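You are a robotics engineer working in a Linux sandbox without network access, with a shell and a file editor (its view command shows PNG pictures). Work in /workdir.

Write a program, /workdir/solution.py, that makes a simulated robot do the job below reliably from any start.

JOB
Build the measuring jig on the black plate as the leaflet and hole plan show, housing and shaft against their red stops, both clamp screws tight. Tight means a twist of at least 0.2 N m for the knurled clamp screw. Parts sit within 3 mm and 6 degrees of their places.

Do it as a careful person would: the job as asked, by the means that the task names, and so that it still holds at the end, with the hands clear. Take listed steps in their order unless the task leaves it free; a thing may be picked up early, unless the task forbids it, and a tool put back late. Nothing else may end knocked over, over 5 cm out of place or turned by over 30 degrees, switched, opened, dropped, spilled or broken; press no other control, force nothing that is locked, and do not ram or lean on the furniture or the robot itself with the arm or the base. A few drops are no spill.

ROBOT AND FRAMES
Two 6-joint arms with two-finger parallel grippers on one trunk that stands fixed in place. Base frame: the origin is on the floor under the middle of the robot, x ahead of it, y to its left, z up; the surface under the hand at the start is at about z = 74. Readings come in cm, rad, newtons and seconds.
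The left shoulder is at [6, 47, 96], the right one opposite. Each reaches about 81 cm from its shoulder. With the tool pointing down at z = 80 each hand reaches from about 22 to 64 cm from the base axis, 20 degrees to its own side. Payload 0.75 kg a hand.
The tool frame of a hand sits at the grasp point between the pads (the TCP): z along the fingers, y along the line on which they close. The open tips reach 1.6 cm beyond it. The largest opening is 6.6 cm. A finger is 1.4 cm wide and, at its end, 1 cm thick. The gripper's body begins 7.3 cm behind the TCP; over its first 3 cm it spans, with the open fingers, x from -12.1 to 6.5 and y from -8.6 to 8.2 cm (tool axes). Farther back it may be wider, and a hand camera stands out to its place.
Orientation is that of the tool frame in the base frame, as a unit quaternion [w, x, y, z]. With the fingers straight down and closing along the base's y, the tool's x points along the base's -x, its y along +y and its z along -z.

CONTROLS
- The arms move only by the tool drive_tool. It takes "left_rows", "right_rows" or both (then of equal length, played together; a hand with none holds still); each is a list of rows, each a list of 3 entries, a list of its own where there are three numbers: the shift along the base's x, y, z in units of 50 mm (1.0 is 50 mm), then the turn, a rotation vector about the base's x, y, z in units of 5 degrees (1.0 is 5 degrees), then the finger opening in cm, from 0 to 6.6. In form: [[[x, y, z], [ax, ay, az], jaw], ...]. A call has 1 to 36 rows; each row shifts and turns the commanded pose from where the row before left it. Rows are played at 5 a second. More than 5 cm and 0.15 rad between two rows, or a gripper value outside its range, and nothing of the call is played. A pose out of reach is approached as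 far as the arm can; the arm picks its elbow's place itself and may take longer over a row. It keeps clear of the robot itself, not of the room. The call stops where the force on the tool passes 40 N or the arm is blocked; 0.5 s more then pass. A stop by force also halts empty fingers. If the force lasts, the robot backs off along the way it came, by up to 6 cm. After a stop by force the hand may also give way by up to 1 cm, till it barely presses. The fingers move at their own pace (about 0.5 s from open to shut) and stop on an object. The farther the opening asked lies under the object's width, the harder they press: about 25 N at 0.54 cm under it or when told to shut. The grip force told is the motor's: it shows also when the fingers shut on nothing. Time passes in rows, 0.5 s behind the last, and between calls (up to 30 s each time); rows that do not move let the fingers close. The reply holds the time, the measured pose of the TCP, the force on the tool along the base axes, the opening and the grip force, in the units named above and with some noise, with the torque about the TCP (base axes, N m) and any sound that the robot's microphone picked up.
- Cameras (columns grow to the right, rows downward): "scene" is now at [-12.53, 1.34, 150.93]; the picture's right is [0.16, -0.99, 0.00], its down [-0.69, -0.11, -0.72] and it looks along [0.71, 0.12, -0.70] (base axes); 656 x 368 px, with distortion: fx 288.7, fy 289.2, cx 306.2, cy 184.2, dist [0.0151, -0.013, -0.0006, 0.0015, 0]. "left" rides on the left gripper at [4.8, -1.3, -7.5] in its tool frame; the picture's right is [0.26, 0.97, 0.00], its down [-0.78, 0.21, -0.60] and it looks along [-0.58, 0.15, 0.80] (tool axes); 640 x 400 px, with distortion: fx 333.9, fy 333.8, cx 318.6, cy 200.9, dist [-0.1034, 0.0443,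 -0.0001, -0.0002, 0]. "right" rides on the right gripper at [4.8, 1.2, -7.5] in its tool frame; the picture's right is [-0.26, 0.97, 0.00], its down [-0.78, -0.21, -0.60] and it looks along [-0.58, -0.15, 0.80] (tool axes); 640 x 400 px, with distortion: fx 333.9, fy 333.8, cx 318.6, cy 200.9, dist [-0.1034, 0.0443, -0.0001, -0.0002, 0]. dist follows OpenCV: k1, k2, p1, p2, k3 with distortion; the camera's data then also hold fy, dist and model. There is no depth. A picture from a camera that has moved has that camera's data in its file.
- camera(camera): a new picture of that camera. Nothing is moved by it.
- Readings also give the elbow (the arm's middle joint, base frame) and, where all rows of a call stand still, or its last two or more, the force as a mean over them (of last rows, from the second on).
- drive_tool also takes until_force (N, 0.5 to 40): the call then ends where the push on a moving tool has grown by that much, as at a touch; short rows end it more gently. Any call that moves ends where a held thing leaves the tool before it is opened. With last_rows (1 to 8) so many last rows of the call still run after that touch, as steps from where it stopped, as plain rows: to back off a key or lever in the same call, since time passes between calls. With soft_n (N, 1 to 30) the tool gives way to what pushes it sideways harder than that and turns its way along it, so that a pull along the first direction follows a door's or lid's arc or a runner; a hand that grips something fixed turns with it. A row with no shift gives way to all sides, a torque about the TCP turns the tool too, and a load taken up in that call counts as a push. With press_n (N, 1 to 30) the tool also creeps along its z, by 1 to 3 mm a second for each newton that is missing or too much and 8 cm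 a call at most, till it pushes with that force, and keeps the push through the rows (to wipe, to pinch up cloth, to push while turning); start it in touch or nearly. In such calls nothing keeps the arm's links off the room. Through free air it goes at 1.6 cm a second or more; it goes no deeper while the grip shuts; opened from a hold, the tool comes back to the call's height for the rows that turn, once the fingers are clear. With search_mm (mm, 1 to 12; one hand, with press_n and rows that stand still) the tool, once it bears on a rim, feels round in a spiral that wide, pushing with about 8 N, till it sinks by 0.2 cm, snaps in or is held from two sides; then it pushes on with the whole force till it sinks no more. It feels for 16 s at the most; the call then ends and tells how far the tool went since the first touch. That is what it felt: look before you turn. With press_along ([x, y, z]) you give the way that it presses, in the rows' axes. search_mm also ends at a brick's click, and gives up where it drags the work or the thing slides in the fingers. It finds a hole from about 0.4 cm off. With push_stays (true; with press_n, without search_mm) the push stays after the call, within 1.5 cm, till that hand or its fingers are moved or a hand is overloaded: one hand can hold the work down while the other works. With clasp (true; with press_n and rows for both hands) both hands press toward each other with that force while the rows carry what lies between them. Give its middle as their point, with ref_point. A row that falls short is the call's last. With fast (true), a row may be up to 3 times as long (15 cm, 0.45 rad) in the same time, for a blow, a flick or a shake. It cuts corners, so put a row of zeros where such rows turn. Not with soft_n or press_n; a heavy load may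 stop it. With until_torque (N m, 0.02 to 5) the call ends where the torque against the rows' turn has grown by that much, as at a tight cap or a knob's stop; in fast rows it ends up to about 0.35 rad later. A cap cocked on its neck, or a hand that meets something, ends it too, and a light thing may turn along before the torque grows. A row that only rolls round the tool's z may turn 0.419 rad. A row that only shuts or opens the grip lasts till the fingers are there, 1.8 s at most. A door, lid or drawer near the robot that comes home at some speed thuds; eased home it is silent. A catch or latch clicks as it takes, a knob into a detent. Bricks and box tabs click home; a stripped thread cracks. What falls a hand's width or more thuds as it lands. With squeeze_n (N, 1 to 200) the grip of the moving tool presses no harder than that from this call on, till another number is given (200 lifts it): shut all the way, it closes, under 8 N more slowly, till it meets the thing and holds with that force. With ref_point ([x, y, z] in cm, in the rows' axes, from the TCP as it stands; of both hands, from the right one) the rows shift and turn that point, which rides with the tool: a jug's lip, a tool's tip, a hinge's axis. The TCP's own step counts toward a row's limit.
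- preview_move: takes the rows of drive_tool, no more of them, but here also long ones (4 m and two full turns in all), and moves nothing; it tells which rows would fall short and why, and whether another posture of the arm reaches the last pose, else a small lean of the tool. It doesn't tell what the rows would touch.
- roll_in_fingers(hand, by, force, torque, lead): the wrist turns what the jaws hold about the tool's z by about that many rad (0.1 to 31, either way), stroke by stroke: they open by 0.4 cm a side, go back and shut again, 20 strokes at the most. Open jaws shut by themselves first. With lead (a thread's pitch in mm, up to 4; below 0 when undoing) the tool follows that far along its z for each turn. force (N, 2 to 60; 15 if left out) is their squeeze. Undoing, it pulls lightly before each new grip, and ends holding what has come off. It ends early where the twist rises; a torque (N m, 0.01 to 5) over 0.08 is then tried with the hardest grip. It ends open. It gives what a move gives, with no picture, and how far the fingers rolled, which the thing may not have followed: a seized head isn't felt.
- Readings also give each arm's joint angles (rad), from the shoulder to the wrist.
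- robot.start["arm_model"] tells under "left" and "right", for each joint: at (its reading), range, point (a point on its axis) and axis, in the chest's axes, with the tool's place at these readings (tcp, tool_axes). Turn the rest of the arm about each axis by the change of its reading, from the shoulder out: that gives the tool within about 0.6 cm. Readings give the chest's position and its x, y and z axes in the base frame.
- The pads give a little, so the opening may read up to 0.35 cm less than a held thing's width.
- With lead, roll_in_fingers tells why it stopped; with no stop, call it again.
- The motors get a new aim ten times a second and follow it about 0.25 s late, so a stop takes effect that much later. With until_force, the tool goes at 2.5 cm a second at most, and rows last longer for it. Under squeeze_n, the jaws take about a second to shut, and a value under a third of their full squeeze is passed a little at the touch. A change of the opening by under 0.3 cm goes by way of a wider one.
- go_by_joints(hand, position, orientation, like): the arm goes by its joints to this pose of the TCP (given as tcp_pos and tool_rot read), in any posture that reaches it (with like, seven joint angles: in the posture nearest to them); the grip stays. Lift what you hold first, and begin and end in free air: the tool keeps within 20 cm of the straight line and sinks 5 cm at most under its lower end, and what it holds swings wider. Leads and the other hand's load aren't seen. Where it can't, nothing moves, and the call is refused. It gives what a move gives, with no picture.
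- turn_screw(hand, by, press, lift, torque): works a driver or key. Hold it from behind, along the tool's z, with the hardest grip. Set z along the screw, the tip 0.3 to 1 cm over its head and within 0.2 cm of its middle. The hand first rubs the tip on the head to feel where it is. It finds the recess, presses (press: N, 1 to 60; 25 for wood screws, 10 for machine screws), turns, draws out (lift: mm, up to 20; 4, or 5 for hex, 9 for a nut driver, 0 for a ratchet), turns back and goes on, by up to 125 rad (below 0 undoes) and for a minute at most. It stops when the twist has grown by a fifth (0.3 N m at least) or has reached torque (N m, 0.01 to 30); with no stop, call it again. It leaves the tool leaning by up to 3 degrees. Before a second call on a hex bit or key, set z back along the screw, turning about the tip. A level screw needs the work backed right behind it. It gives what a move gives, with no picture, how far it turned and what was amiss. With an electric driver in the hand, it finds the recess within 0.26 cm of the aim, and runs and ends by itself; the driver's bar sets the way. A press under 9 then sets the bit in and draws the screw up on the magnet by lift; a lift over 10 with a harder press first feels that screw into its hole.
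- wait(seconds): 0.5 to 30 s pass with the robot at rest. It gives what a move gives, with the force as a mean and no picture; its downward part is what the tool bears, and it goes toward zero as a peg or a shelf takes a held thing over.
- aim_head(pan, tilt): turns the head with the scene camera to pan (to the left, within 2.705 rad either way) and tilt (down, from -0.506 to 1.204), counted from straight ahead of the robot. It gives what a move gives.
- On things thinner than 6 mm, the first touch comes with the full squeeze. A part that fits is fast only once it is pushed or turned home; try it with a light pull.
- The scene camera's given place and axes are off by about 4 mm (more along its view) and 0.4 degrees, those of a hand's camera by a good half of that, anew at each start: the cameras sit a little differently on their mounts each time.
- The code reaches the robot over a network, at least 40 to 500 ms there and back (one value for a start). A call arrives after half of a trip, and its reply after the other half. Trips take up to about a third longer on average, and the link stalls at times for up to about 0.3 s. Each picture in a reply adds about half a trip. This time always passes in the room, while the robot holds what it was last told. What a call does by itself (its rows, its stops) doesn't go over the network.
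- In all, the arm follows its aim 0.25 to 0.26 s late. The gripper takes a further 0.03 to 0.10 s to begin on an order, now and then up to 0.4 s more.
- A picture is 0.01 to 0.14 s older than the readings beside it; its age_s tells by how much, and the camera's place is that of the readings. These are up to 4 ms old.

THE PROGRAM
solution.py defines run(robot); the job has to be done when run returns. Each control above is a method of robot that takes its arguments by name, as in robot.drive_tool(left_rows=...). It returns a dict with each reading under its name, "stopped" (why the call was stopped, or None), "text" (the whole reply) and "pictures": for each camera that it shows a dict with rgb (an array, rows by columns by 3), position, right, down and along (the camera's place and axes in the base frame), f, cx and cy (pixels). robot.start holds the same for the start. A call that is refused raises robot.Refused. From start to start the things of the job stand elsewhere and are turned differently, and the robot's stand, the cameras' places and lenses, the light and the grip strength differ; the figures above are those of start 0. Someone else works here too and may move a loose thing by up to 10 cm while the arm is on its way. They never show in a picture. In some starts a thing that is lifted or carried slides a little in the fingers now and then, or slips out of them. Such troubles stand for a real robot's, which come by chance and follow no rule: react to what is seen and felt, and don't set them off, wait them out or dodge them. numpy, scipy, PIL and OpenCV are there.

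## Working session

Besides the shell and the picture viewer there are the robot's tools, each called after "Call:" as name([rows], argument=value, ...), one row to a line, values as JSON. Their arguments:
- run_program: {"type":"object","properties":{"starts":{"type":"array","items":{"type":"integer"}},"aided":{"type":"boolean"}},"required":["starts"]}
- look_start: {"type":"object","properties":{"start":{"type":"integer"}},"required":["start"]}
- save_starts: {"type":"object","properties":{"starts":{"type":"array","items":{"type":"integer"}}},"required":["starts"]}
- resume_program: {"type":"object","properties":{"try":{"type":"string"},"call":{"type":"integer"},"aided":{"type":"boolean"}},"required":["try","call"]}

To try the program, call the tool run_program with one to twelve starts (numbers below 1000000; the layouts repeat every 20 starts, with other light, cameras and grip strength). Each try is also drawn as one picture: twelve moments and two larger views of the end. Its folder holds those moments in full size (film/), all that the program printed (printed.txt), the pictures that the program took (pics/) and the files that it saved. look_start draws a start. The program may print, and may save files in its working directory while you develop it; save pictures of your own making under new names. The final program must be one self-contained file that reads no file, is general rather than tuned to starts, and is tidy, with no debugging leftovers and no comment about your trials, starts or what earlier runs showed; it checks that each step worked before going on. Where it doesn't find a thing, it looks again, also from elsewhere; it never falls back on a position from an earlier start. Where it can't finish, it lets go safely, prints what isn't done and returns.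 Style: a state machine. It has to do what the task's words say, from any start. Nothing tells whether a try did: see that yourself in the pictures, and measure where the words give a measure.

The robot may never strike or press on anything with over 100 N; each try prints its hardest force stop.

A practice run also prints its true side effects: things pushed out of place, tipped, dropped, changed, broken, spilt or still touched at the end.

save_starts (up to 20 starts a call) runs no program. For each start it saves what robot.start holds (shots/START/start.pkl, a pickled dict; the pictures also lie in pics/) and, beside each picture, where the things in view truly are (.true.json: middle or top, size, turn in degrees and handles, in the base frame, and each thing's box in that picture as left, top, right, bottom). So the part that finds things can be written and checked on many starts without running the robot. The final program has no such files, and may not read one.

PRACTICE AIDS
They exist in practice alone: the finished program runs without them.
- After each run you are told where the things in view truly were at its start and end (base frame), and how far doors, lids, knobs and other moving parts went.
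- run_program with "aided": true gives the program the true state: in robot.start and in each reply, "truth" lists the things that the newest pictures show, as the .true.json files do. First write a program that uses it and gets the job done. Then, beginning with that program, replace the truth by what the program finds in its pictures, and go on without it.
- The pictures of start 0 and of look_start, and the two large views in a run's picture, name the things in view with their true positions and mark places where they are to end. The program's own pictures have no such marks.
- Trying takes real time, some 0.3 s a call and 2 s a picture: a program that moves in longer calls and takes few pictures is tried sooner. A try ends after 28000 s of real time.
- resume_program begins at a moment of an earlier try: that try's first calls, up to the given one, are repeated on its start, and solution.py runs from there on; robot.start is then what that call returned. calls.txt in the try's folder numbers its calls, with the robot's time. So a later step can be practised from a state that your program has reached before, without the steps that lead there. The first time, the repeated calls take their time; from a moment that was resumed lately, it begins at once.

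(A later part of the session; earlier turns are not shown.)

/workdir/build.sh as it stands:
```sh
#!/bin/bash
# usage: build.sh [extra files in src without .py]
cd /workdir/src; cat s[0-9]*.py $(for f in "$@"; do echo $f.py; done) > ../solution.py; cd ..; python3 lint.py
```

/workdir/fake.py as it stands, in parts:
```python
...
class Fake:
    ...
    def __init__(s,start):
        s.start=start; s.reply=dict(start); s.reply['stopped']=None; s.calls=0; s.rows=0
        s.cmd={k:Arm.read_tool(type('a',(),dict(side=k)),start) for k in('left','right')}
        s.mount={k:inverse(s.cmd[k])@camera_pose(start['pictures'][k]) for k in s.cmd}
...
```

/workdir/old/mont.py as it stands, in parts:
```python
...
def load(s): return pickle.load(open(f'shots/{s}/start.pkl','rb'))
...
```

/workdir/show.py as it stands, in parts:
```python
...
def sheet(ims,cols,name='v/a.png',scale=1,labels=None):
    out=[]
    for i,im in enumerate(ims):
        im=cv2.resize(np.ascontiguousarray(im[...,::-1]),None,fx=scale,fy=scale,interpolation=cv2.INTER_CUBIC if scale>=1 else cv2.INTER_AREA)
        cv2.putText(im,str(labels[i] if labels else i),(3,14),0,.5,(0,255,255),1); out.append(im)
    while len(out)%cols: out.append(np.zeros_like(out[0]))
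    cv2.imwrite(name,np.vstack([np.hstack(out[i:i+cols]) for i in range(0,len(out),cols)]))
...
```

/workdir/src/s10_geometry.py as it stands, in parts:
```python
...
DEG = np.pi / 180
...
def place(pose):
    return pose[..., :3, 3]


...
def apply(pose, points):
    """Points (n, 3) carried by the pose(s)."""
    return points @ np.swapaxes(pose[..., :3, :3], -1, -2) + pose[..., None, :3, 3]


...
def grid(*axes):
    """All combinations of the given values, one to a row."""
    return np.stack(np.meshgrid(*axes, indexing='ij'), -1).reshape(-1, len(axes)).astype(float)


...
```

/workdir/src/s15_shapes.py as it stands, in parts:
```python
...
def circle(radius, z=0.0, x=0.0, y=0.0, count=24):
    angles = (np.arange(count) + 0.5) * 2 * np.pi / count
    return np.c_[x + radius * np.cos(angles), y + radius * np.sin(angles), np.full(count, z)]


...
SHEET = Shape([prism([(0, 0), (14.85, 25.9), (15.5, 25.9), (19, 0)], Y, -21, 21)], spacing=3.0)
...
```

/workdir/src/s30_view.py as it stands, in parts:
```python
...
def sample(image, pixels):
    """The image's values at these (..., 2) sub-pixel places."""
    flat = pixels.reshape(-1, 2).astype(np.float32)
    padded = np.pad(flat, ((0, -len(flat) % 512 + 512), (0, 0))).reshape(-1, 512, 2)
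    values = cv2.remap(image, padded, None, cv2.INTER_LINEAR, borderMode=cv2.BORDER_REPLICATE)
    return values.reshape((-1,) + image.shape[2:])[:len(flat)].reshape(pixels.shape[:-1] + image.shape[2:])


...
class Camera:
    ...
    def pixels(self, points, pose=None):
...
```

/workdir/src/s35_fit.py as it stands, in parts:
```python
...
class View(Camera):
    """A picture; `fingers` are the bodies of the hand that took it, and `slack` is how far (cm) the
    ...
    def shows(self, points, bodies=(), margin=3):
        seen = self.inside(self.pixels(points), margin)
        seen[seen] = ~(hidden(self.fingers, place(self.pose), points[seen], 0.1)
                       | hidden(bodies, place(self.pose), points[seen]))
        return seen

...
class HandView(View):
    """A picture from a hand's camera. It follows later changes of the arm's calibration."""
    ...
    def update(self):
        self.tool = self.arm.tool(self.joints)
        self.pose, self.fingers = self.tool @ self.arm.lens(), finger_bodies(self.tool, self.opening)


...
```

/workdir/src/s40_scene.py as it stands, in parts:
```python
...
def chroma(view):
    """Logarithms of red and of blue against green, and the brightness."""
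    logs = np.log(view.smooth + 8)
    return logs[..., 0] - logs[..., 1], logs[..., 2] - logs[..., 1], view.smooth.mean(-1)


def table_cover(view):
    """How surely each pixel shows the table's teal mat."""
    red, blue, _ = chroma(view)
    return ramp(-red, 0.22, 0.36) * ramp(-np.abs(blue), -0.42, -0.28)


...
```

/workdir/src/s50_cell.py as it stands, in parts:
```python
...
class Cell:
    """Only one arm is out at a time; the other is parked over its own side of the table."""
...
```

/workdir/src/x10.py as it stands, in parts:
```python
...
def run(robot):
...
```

Call:
run_program(starts=[2,6,16,17], aided=true)

```text
start 2: the program ran to its end; ended at 176 s after 78 calls; force stops 0; side effects: none; picture: runs/012_start2/film.png
truly, at the start (base frame, cm): blue rest post middle [57.8, 41.9, 75.6], turned -165.0 degrees; blue rest post middle [53.9, 34.2, 75.3], turned -13.0 degrees; blue rest post middle [39.5, 4.8, 75.6], turned -10.0 degrees; red stop pin middle [47.6, 25.0, 77.7], turned -90.0 degrees; red stop pin middle [53.2, 19.6, 77.7], turned -82.0 degrees; red stop pin middle [58.8, 30.4, 77.7], turned -74.0 degrees; red stop pin middle [64.4, 25.0, 77.7], turned -66.0 degrees; green heel post middle [63.2, 37.2, 76.5], turned -120.0 degrees; green heel post middle [43.3, 9.7, 76.5], turned -175.0 degrees; steel vee block middle [42.4, 25.7, 76.1], turned -40.0 degrees; steel vee block middle [66.9, 13.3, 74.7], turned 17.0 degrees; white reference ball middle [49.8, 40.5, 77.3], turned -137.0 degrees; aluminium bearing housing middle [45.6, -29.1, 75.4], turned 22.0 degrees; brass shaft middle [51.0, -51.0, 75.2], turned -97.0 degrees; yellow clamp strap middle [72.4, -47.0, 74.5], turned 103.0 degrees; yellow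 clamp strap middle [41.5, -16.8, 74.5], turned -41.0 degrees
truly, at the end (base frame, cm): blue rest post middle [57.8, 41.9, 75.6], turned -165.0 degrees; blue rest post middle [53.9, 34.2, 75.3], turned -13.0 degrees; blue rest post middle [39.5, 4.8, 75.6], turned -10.0 degrees; red stop pin middle [47.6, 25.0, 77.7], turned -90.0 degrees; red stop pin middle [53.2, 19.6, 77.7], turned -82.0 degrees; red stop pin middle [58.8, 30.4, 77.7], turned -74.0 degrees; red stop pin middle [64.4, 25.0, 77.7], turned -66.0 degrees; green heel post middle [63.2, 37.2, 76.5], turned -120.0 degrees; green heel post middle [43.3, 9.7, 76.5], turned -175.0 degrees; steel vee block middle [42.4, 25.7, 76.1], turned -40.0 degrees; steel vee block middle [66.9, 13.3, 74.7], turned 17.0 degrees; white reference ball middle [49.8, 40.5, 77.3], turned -137.0 degrees; aluminium bearing housing middle [45.6, -29.1, 75.4], turned 22.0 degrees; brass shaft middle [51.0, -51.0, 75.2], turned -97.0 degrees; yellow clamp strap middle [72.4, -47.0, 74.5], turned 103.0 degrees; yellow clamp strap middle [41.5, -16.8, 74.5], turned -41.0 degrees
10 [5, 7] [56.52 -4.59 75.95] cpu 13 20

start 6: the program ran to its end; ended at 161 s after 82 calls; force stops 0; side effects: none; picture: runs/012_start6/film.png
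truly, at the start (base frame, cm): blue rest post middle [36.7, 11.0, 75.6], turned 32.0 degrees; blue rest post middle [39.2, 18.8, 75.6], turned -16.0 degrees; blue rest post middle [39.7, 41.5, 75.6], turned -60.0 degrees; red stop pin middle [42.6, 30.0, 77.7], turned -90.0 degrees; red stop pin middle [48.2, 24.6, 77.7], turned -82.0 degrees; red stop pin middle [53.8, 35.4, 77.7], turned -74.0 degrees; red stop pin middle [59.4, 30.0, 77.7], turned -66.0 degrees; green heel post middle [67.0, 33.5, 76.5], turned 44.0 degrees; green heel post middle [57.0, 12.0, 77.3], turned -119.0 degrees; steel vee block middle [35.0, 19.5, 76.1], turned -167.0 degrees; steel vee block middle [57.0, 43.0, 76.1], turned 126.0 degrees; white reference ball middle [54.4, 19.3, 74.9], turned 112.0 degrees; aluminium bearing housing middle [38.4, -26.3, 75.4], turned 143.0 degrees; brass shaft middle [50.3, -36.2, 75.5], turned -9.0 degrees; yellow clamp strap middle [57.9, -48.7, 74.5], turned 71.0 degrees; yellow clamp strap middle [64.8, -7.0, 74.5], turned 138.0 degrees
truly, at the end (base frame, cm): blue rest post middle [36.7, 11.0, 75.6], turned 32.0 degrees; blue rest post middle [39.2, 18.8, 75.6], turned -16.0 degrees; blue rest post middle [39.7, 41.5, 75.6], turned -60.0 degrees; red stop pin middle [42.6, 30.0, 77.7], turned -90.0 degrees; red stop pin middle [48.2, 24.6, 77.7], turned -82.0 degrees; red stop pin middle [53.8, 35.4, 77.7], turned -74.0 degrees; red stop pin middle [59.4, 30.0, 77.7], turned -66.0 degrees; green heel post middle [67.0, 33.5, 76.5], turned 44.0 degrees; green heel post middle [57.0, 12.0, 77.3], turned -119.0 degrees; steel vee block middle [35.0, 19.5, 76.1], turned -167.0 degrees; steel vee block middle [57.0, 43.0, 76.1], turned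 126.0 degrees; white reference ball middle [54.4, 19.3, 74.9], turned 112.0 degrees; aluminium bearing housing middle [38.4, -26.3, 75.4], turned 143.0 degrees; brass shaft middle [50.3, -36.2, 75.5], turned -9.0 degrees; yellow clamp strap middle [57.9, -48.7, 74.5], turned 71.0 degrees; yellow clamp strap middle [64.8, -7.0, 74.5], turned 138.0 degrees
11 [5, 6] [50.95 -0.38 75.92] cpu 15 22

start 16: the program ran to its end; ended at 167 s after 79 calls; force stops 0; side effects: none; picture: runs/012_start16/film.png
truly, at the start (base frame, cm): blue rest post middle [53.4, 36.9, 75.6], turned 141.0 degrees; blue rest post middle [48.8, 13.0, 75.6], turned 77.0 degrees; blue rest post middle [39.8, 47.2, 75.6], turned -53.0 degrees; red stop pin middle [27.6, 35.0, 77.7], turned -90.0 degrees; red stop pin middle [33.2, 29.6, 77.7], turned -82.0 degrees; red stop pin middle [38.8, 40.4, 77.7], turned -74.0 degrees; red stop pin middle [44.4, 35.0, 77.7], turned -66.0 degrees; green heel post middle [24.8, 12.0, 76.5], turned -98.0 degrees; green heel post middle [23.6, 16.5, 76.5], turned -83.0 degrees; steel vee block middle [52.3, 19.8, 76.1], turned -85.0 degrees; steel vee block middle [21.7, 34.9, 76.1], turned -150.0 degrees; white reference ball middle [23.5, 49.0, 77.3], turned 102.0 degrees; aluminium bearing housing middle [23.7, -27.9, 75.4], turned -54.0 degrees; brass shaft middle [42.9, -43.6, 75.2], turned -56.0 degrees; yellow clamp strap middle [55.1, -12.2, 74.5], turned 131.0 degrees; yellow clamp strap middle [35.7, -18.6, 74.5], turned -131.0 degrees
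truly, at the end (base frame, cm): blue rest post middle [53.4, 36.9, 75.6], turned 141.0 degrees; blue rest post middle [48.8, 13.0, 75.6], turned 77.0 degrees; blue rest post middle [39.8, 47.2, 75.6], turned -53.0 degrees; red stop pin middle [27.6, 35.0, 77.7], turned -90.0 degrees; red stop pin middle [33.2, 29.6, 77.7], turned -82.0 degrees; red stop pin middle [38.8, 40.4, 77.7], turned -74.0 degrees; red stop pin middle [44.4, 35.0, 77.7], turned -66.0 degrees; green heel post middle [24.8, 12.0, 76.5], turned -98.0 degrees; green heel post middle [23.6, 16.5, 76.5], turned -83.0 degrees; steel vee block middle [52.3, 19.8, 76.1], turned -85.0 degrees; steel vee block middle [21.7, 34.9, 76.1], turned -150.0 degrees; white reference ball middle [23.5, 49.0, 77.3], turned 102.0 degrees; aluminium bearing housing middle [23.7, -27.9, 75.4], turned -54.0 degrees; brass shaft middle [42.9, -43.6, 75.2], turned -56.0 degrees; yellow clamp strap middle [55.1, -12.2, 74.5], turned 131.0 degrees; yellow clamp strap middle [35.7, -18.6, 74.5], turned -131.0 degrees
10 [6, 6] [36.23  4.58 75.98] cpu 13 21

start 17: the program ran to its end; ended at 193 s after 81 calls; force stops 0; side effects: none; picture: runs/012_start17/film.png
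truly, at the start (base frame, cm): blue rest post middle [42.4, 54.8, 75.6], turned 54.0 degrees; blue rest post middle [59.3, 13.2, 75.6], turned 179.0 degrees; blue rest post middle [25.3, 15.0, 75.6], turned -171.0 degrees; red stop pin middle [32.6, 40.0, 77.7], turned -90.0 degrees; red stop pin middle [38.2, 34.6, 77.7], turned -82.0 degrees; red stop pin middle [43.8, 45.4, 77.7], turned -74.0 degrees; red stop pin middle [49.4, 40.0, 77.7], turned -66.0 degrees; green heel post middle [26.5, 28.8, 76.5], turned -26.0 degrees; green heel post middle [55.2, 7.5, 76.5], turned -174.0 degrees; steel vee block middle [36.2, 53.9, 76.1], turned 97.0 degrees; steel vee block middle [26.1, 54.5, 76.1], turned 117.0 degrees; white reference ball middle [25.0, 46.3, 77.3], turned 95.0 degrees; aluminium bearing housing middle [29.0, -17.5, 75.4], turned -63.0 degrees; brass shaft middle [38.1, -39.6, 75.2], turned -104.0 degrees; yellow clamp strap middle [63.1, -6.6, 74.5], turned -105.0 degrees; yellow clamp strap middle [45.1, -19.6, 74.5], turned 82.0 degrees
truly, at the end (base frame, cm): blue rest post middle [42.4, 54.8, 75.6], turned 54.0 degrees; blue rest post middle [59.3, 13.2, 75.6], turned 179.0 degrees; blue rest post middle [25.3, 15.0, 75.6], turned -171.0 degrees; red stop pin middle [32.6, 40.0, 77.7], turned -90.0 degrees; red stop pin middle [38.2, 34.6, 77.7], turned -82.0 degrees; red stop pin middle [43.8, 45.4, 77.7], turned -74.0 degrees; red stop pin middle [49.4, 40.0, 77.7], turned -66.0 degrees; green heel post middle [26.5, 28.8, 76.5], turned -26.0 degrees; green heel post middle [55.2, 7.5, 76.5], turned -174.0 degrees; steel vee block middle [36.2, 53.9, 76.1], turned 97.0 degrees; steel vee block middle [26.1, 54.5, 76.1], turned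 117.0 degrees; white reference ball middle [25.0, 46.3, 77.3], turned 95.0 degrees; aluminium bearing housing middle [29.0, -17.5, 75.4], turned -63.0 degrees; brass shaft middle [38.1, -39.6, 75.2], turned -104.0 degrees; yellow clamp strap middle [63.1, -6.6, 74.5], turned -105.0 degrees; yellow clamp strap middle [45.1, -19.6, 74.5], turned 82.0 degrees
10 [5, 8] [40.75  9.79 76.  ] cpu 13 21
```

```bash
cd /workdir && for d in runs/012_*; do echo $d; stat -c '%y %n' $d/solution.py $d/cell.pkl $d/film.png | cut -c12-19,36-; ls -l --time-style=full-iso $d/pics | grep png | awk '{print substr($7,1,8)}' | sed -n '1p;4p;14p;$p' | tr '\n' ' '; echo; done; stat -c '%y %n' runs/008_start0/{solution.py,log.pkl,film.png}; nproc; uptime
```

```text
runs/012_start16
10:00:48 runs/012_start16/solution.py
10:05:51 runs/012_start16/cell.pkl
00:00:00 runs/012_start16/film.png
00:00:00 00:00:00 00:00:00 00:00:00 
runs/012_start17
10:00:53 runs/012_start17/solution.py
10:06:32 runs/012_start17/cell.pkl
00:00:00 runs/012_start17/film.png
00:00:00 00:00:00 00:00:00 00:00:00 
runs/012_start2
10:00:53 runs/012_start2/solution.py
10:06:10 runs/012_start2/cell.pkl
00:00:00 runs/012_start2/film.png
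00:00:00 00:00:00 00:00:00 00:00:00 
runs/012_start6
10:00:53 runs/012_start6/solution.py
10:05:57 runs/012_start6/cell.pkl
00:00:00 runs/012_start6/film.png
00:00:00 00:00:00 00:00:00 00:00:00 
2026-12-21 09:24:31.370620864 +0000 runs/008_start0/solution.py
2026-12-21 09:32:00.487572810 +0000 runs/008_start0/log.pkl
1970-01-01 00:00:00.000000000 +0000 runs/008_start0/film.png
2
 10:07:03 up  1:55,  0 users,  load average: 0.12, 0.27, 0.18
```

```bash
cd /workdir
cat >> fake.py <<'E'
import json
CS={2:(56,-5),3:(41,0),4:(41,10),5:(41,10),13:(41,10),17:(41,10),6:(51,0),19:(51,0),10:(56,0),11:(41,20),16:(36,5)}
def centre(k): return np.r_[CS.get(k%20,(46,5)),76]
def thaw(path):
    D=pickle.load(open(path,'rb')); c=Cell(Fake(D['start'])); c.sheets,c.mat=D['sheets'],D['mat']; A={a.side:a for a in c.arms}
    for a in c.arms: a.base,a.errors=D['arms'][a.side]
    for side,p,j,o in D['views']:
        v=HandView.__new__(HandView); v.picture,v.arm,v.joints,v.opening=p,A[side],j,o; View.__init__(v,p,np.eye(4)); v.update(); c.views.append(v)
    c.head=D['head']; return c
def truths(k):
    T={}
    for cam in('scene','left','right'):
        for t in json.load(open('/workdir/shots/%d/pics/000_%s.true.json'%(k%20,cam)))['things']: T[tuple(t['centre'])]=t
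    return [(t['name'],np.array(t['centre'])-centre(k),t['yaw'],t['tilt']) for t in T.values()]
E
cat > t.py <<'E'
from fake import *
c=thaw('runs/012_start6/cell.pkl'); ims=[]
for v in c.views[1::2]+[c.views[12]]:
    im=v.rgb.copy()
    for P in c.sheets:
        for p in v.pixels(apply(P,SHEET.points)): cv2.circle(im,tuple(p.astype(int)),2,(255,0,255),-1)
    for n,p,y,t in truths(6): cv2.circle(im,tuple(v.pixels(p).astype(int)),3,(255,128,0),-1)
    ims.append(im)
sheet(ims,3,'v/a.png',.7)
for k in(2,6,16,17):
    c=thaw('runs/012_start%d/cell.pkl'%k); print([(place(P)[:2].round(),round(np.arctan2(P[1,0],P[0,0])/DEG)) for P in c.sheets],c.mat.min(0),c.mat.max(0))
E
python3 t.py
```

```text
[(array([27., 23.]), 13), (array([ 23., -22.]), 1)] [-20.15 -63.88] [48.75 64.18]
[(array([27., 30.]), -9), (array([ 24., -23.]), -8)] [-23.85 -67.82] [50.48 65.44]
[(array([ 27., -25.]), 2), (array([25., 30.]), -6)] [-13.59 -64.91] [49.08 65.29]
[(array([ 28., -25.]), -4), (array([14., 33.]), -6)] [-19.57 -64.24] [49.1  63.67]
```

View /workdir/v/a.png

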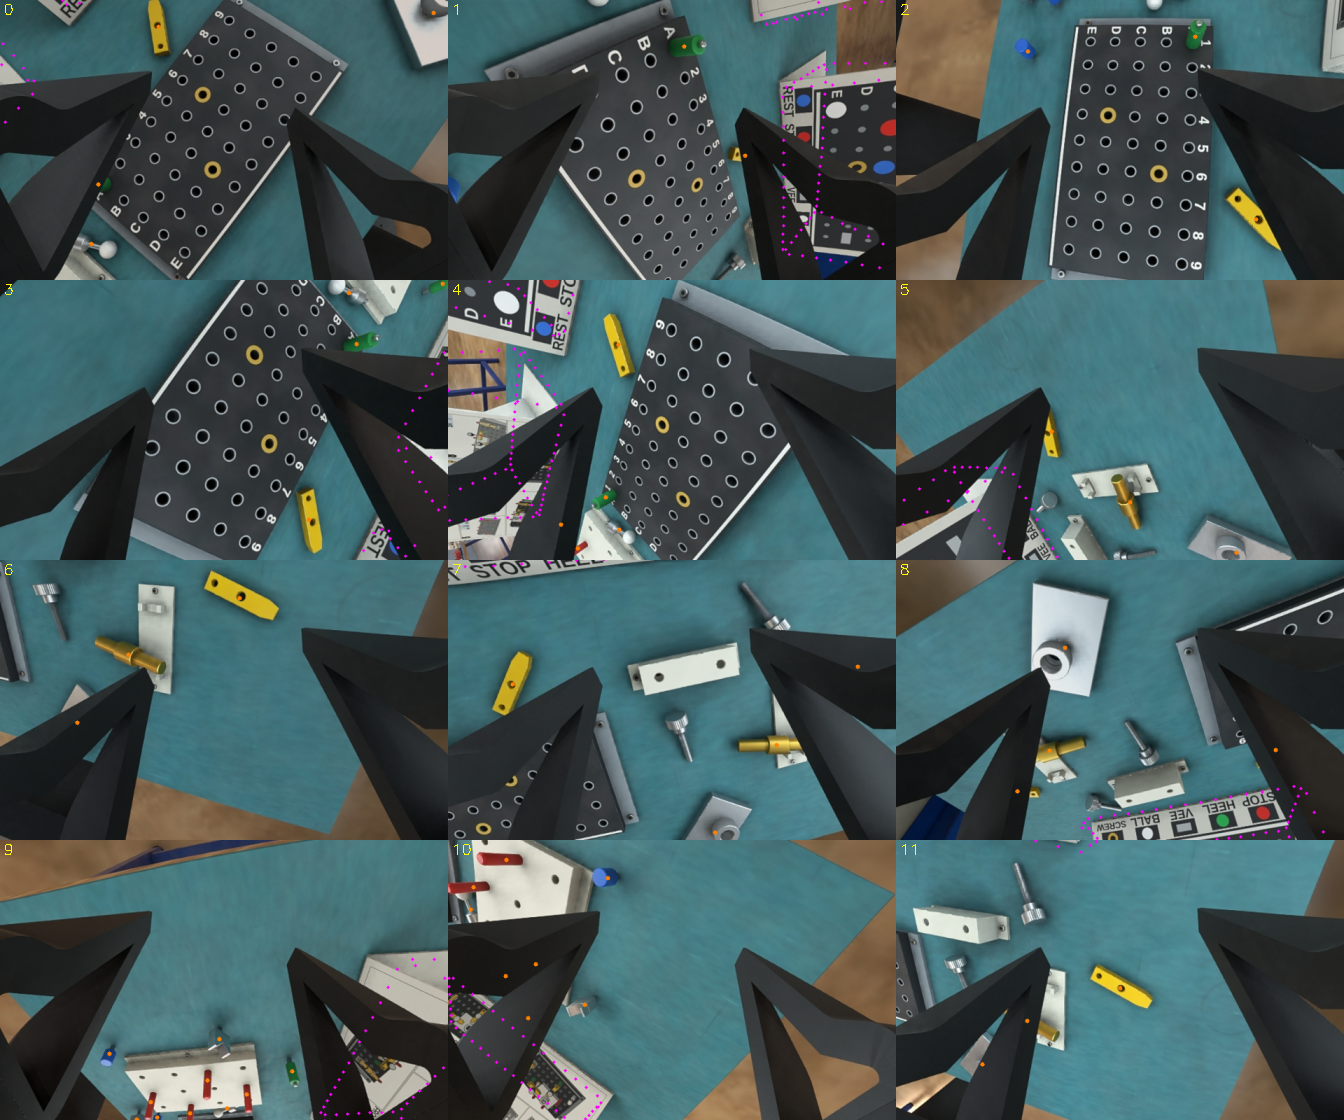

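```bash
cd /workdir && cat > t.py <<'E'
from fake import *
from collections import defaultdict
for k in(2,6,16,17):
    c=thaw('runs/012_start%d/cell.pkl'%k)
    for a in c.arms:
        S=defaultdict(list)
        for v in [v for v in c.views if v.arm is a]:
            ch=np.dstack(chroma(v)); m=table_cover(v)>.5; S['mat']+=list(ch[m][::200])
            for n,p,y,t in truths(k)+[('x rack',np.array([0,30,.1])+[1.5,0,0],0,0),('x plate',np.array([1.5,1.5,0]),0,0)]:
                pts=p+grid([-.2,0,.2],[-.2,0,.2],[.3 if 'x ' not in n else 0])+(np.array([np.cos(y*DEG),np.sin(y*DEG),0])*1.5 if 'strap' in n else 0)
                if v.shows(pts).all(): S[n.split()[-1 if n.split()[-1] not in('post','block') else -2]]+=list(sample(ch,v.pixels(pts)))
        print(k,a.side[0],' '.join('%s(%.2f %.2f %d)'%(n[:4],*np.median(S[n],0)) for n in sorted(S)), 'mat 2-98:',np.percentile(S['mat'],[2,98],axis=0).T.ravel())
E
python3 t.py
```

```text
2 l ball(-0.32 0.13 96) heel(-1.08 -0.50 72) hous(-0.12 0.09 112) mat(-0.60 0.14 98) pin(0.92 -0.00 78) plat(-0.14 0.11 46) rack(-0.08 0.01 201) rest(-0.83 0.74 99) stra(0.00 -0.18 166) vee(-0.12 0.05 133) mat 2-98: [ -0.68  -0.32   0.11   0.16  52.82 133.29]
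2 r heel(-1.08 -0.51 72) hous(-0.06 0.04 104) mat(-0.55 0.10 92) pin(1.00 -0.01 95) plat(-0.10 0.08 58) rack(-0.04 -0.01 236) rest(-0.69 0.69 108) shaf(0.21 -0.90 64) stra(0.15 -1.48 132) vee(-0.06 0.09 138) mat 2-98: [ -0.62  -0.35   0.08   0.13  53.94 119.61]
6 l ball(-0.04 -0.01 131) heel(-0.99 -0.62 57) hous(-0.02 -0.02 87) mat(-0.48 0.04 100) pin(1.02 -0.12 74) plat(-0.05 0.02 58) rack(0.01 -0.07 198) rest(-0.67 0.63 99) shaf(0.20 -0.79 93) stra(0.16 -0.99 161) vee(-0.17 0.02 95) mat 2-98: [ -0.56  -0.33   0.02   0.06  58.21 120.96]
6 r ball(-0.06 0.01 135) heel(-1.14 -0.61 64) hous(-0.04 0.01 122) mat(-0.52 0.06 105) pin(1.07 -0.09 88) plat(-0.08 0.03 55) rack(-0.02 -0.05 216) rest(-0.74 0.67 92) shaf(0.19 -0.84 113) stra(0.15 -1.55 149) vee(-0.26 0.06 104) mat 2-98: [ -0.59  -0.36   0.04   0.08  59.3  123.02]
16 l ball(-0.26 0.07 91) heel(-1.18 -0.58 61) mat(-0.50 0.09 109) pin(0.98 -0.07 74) plat(-0.08 0.07 60) rack(-0.02 -0.03 219) rest(-0.69 0.66 69) stra(0.12 -0.72 194) vee(-0.13 0.07 94) mat 2-98: [ -0.59  -0.36   0.07   0.11  54.89 130.03]
16 r heel(-1.13 -0.62 75) hous(-0.06 0.01 111) mat(-0.51 0.05 110) plat(-0.08 0.02 61) rest(-0.73 0.66 88) shaf(0.14 -0.77 159) stra(0.15 -1.25 157) vee(-0.24 0.03 107) mat 2-98: [ -0.59  -0.37   0.03   0.07  49.48 136.03]
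17 l ball(-0.13 0.01 134) heel(-1.00 -0.60 66) mat(-0.55 0.04 98) pin(0.95 -0.11 89) plat(-0.08 0.02 53) rack(-0.03 -0.05 235) rest(-0.66 0.62 88) stra(0.14 -1.18 139) vee(-0.17 0.03 115) mat 2-98: [ -0.61  -0.35   0.01   0.07  48.84 139.79]
17 r ball(-0.08 0.01 164) heel(-0.98 -0.55 69) hous(-0.04 0.02 109) mat(-0.48 0.02 92) pin(0.93 -0.06 106) plat(-0.04 0.00 57) rack(0.01 -0.06 230) rest(-0.61 0.60 79) shaf(0.27 -1.00 76) stra(0.20 -1.52 142) vee(-0.01 0.00 240) mat 2-98: [ -0.55  -0.34  -0.01   0.05  44.92 124.12]
```

```bash
cd /workdir && wc -l src/*.py && ls
```

```text
   17 src/dev_log.py
  141 src/s10_geometry.py
  174 src/s15_shapes.py
  169 src/s20_arm.py
  180 src/s30_view.py
  130 src/s35_fit.py
   84 src/s40_scene.py
  221 src/s50_cell.py
   17 src/x10.py
   33 src/x6.py
   21 src/x7.py
   28 src/x78.py
    6 src/x8.py
   15 src/x9.py
   55 src/x_common.py
 1291 total
C1.pkl
C5.pkl
C6.pkl
a.txt
build.sh
calib.py
dv.py
fake.py
kin.py
lint.py
old
old5.pkl
old5.py
pics
pl0.py
pl1.py
runs
shots
show.py
sight.pkl
solution.py
src
start0
t.py
t2.py
tune.py
v
```

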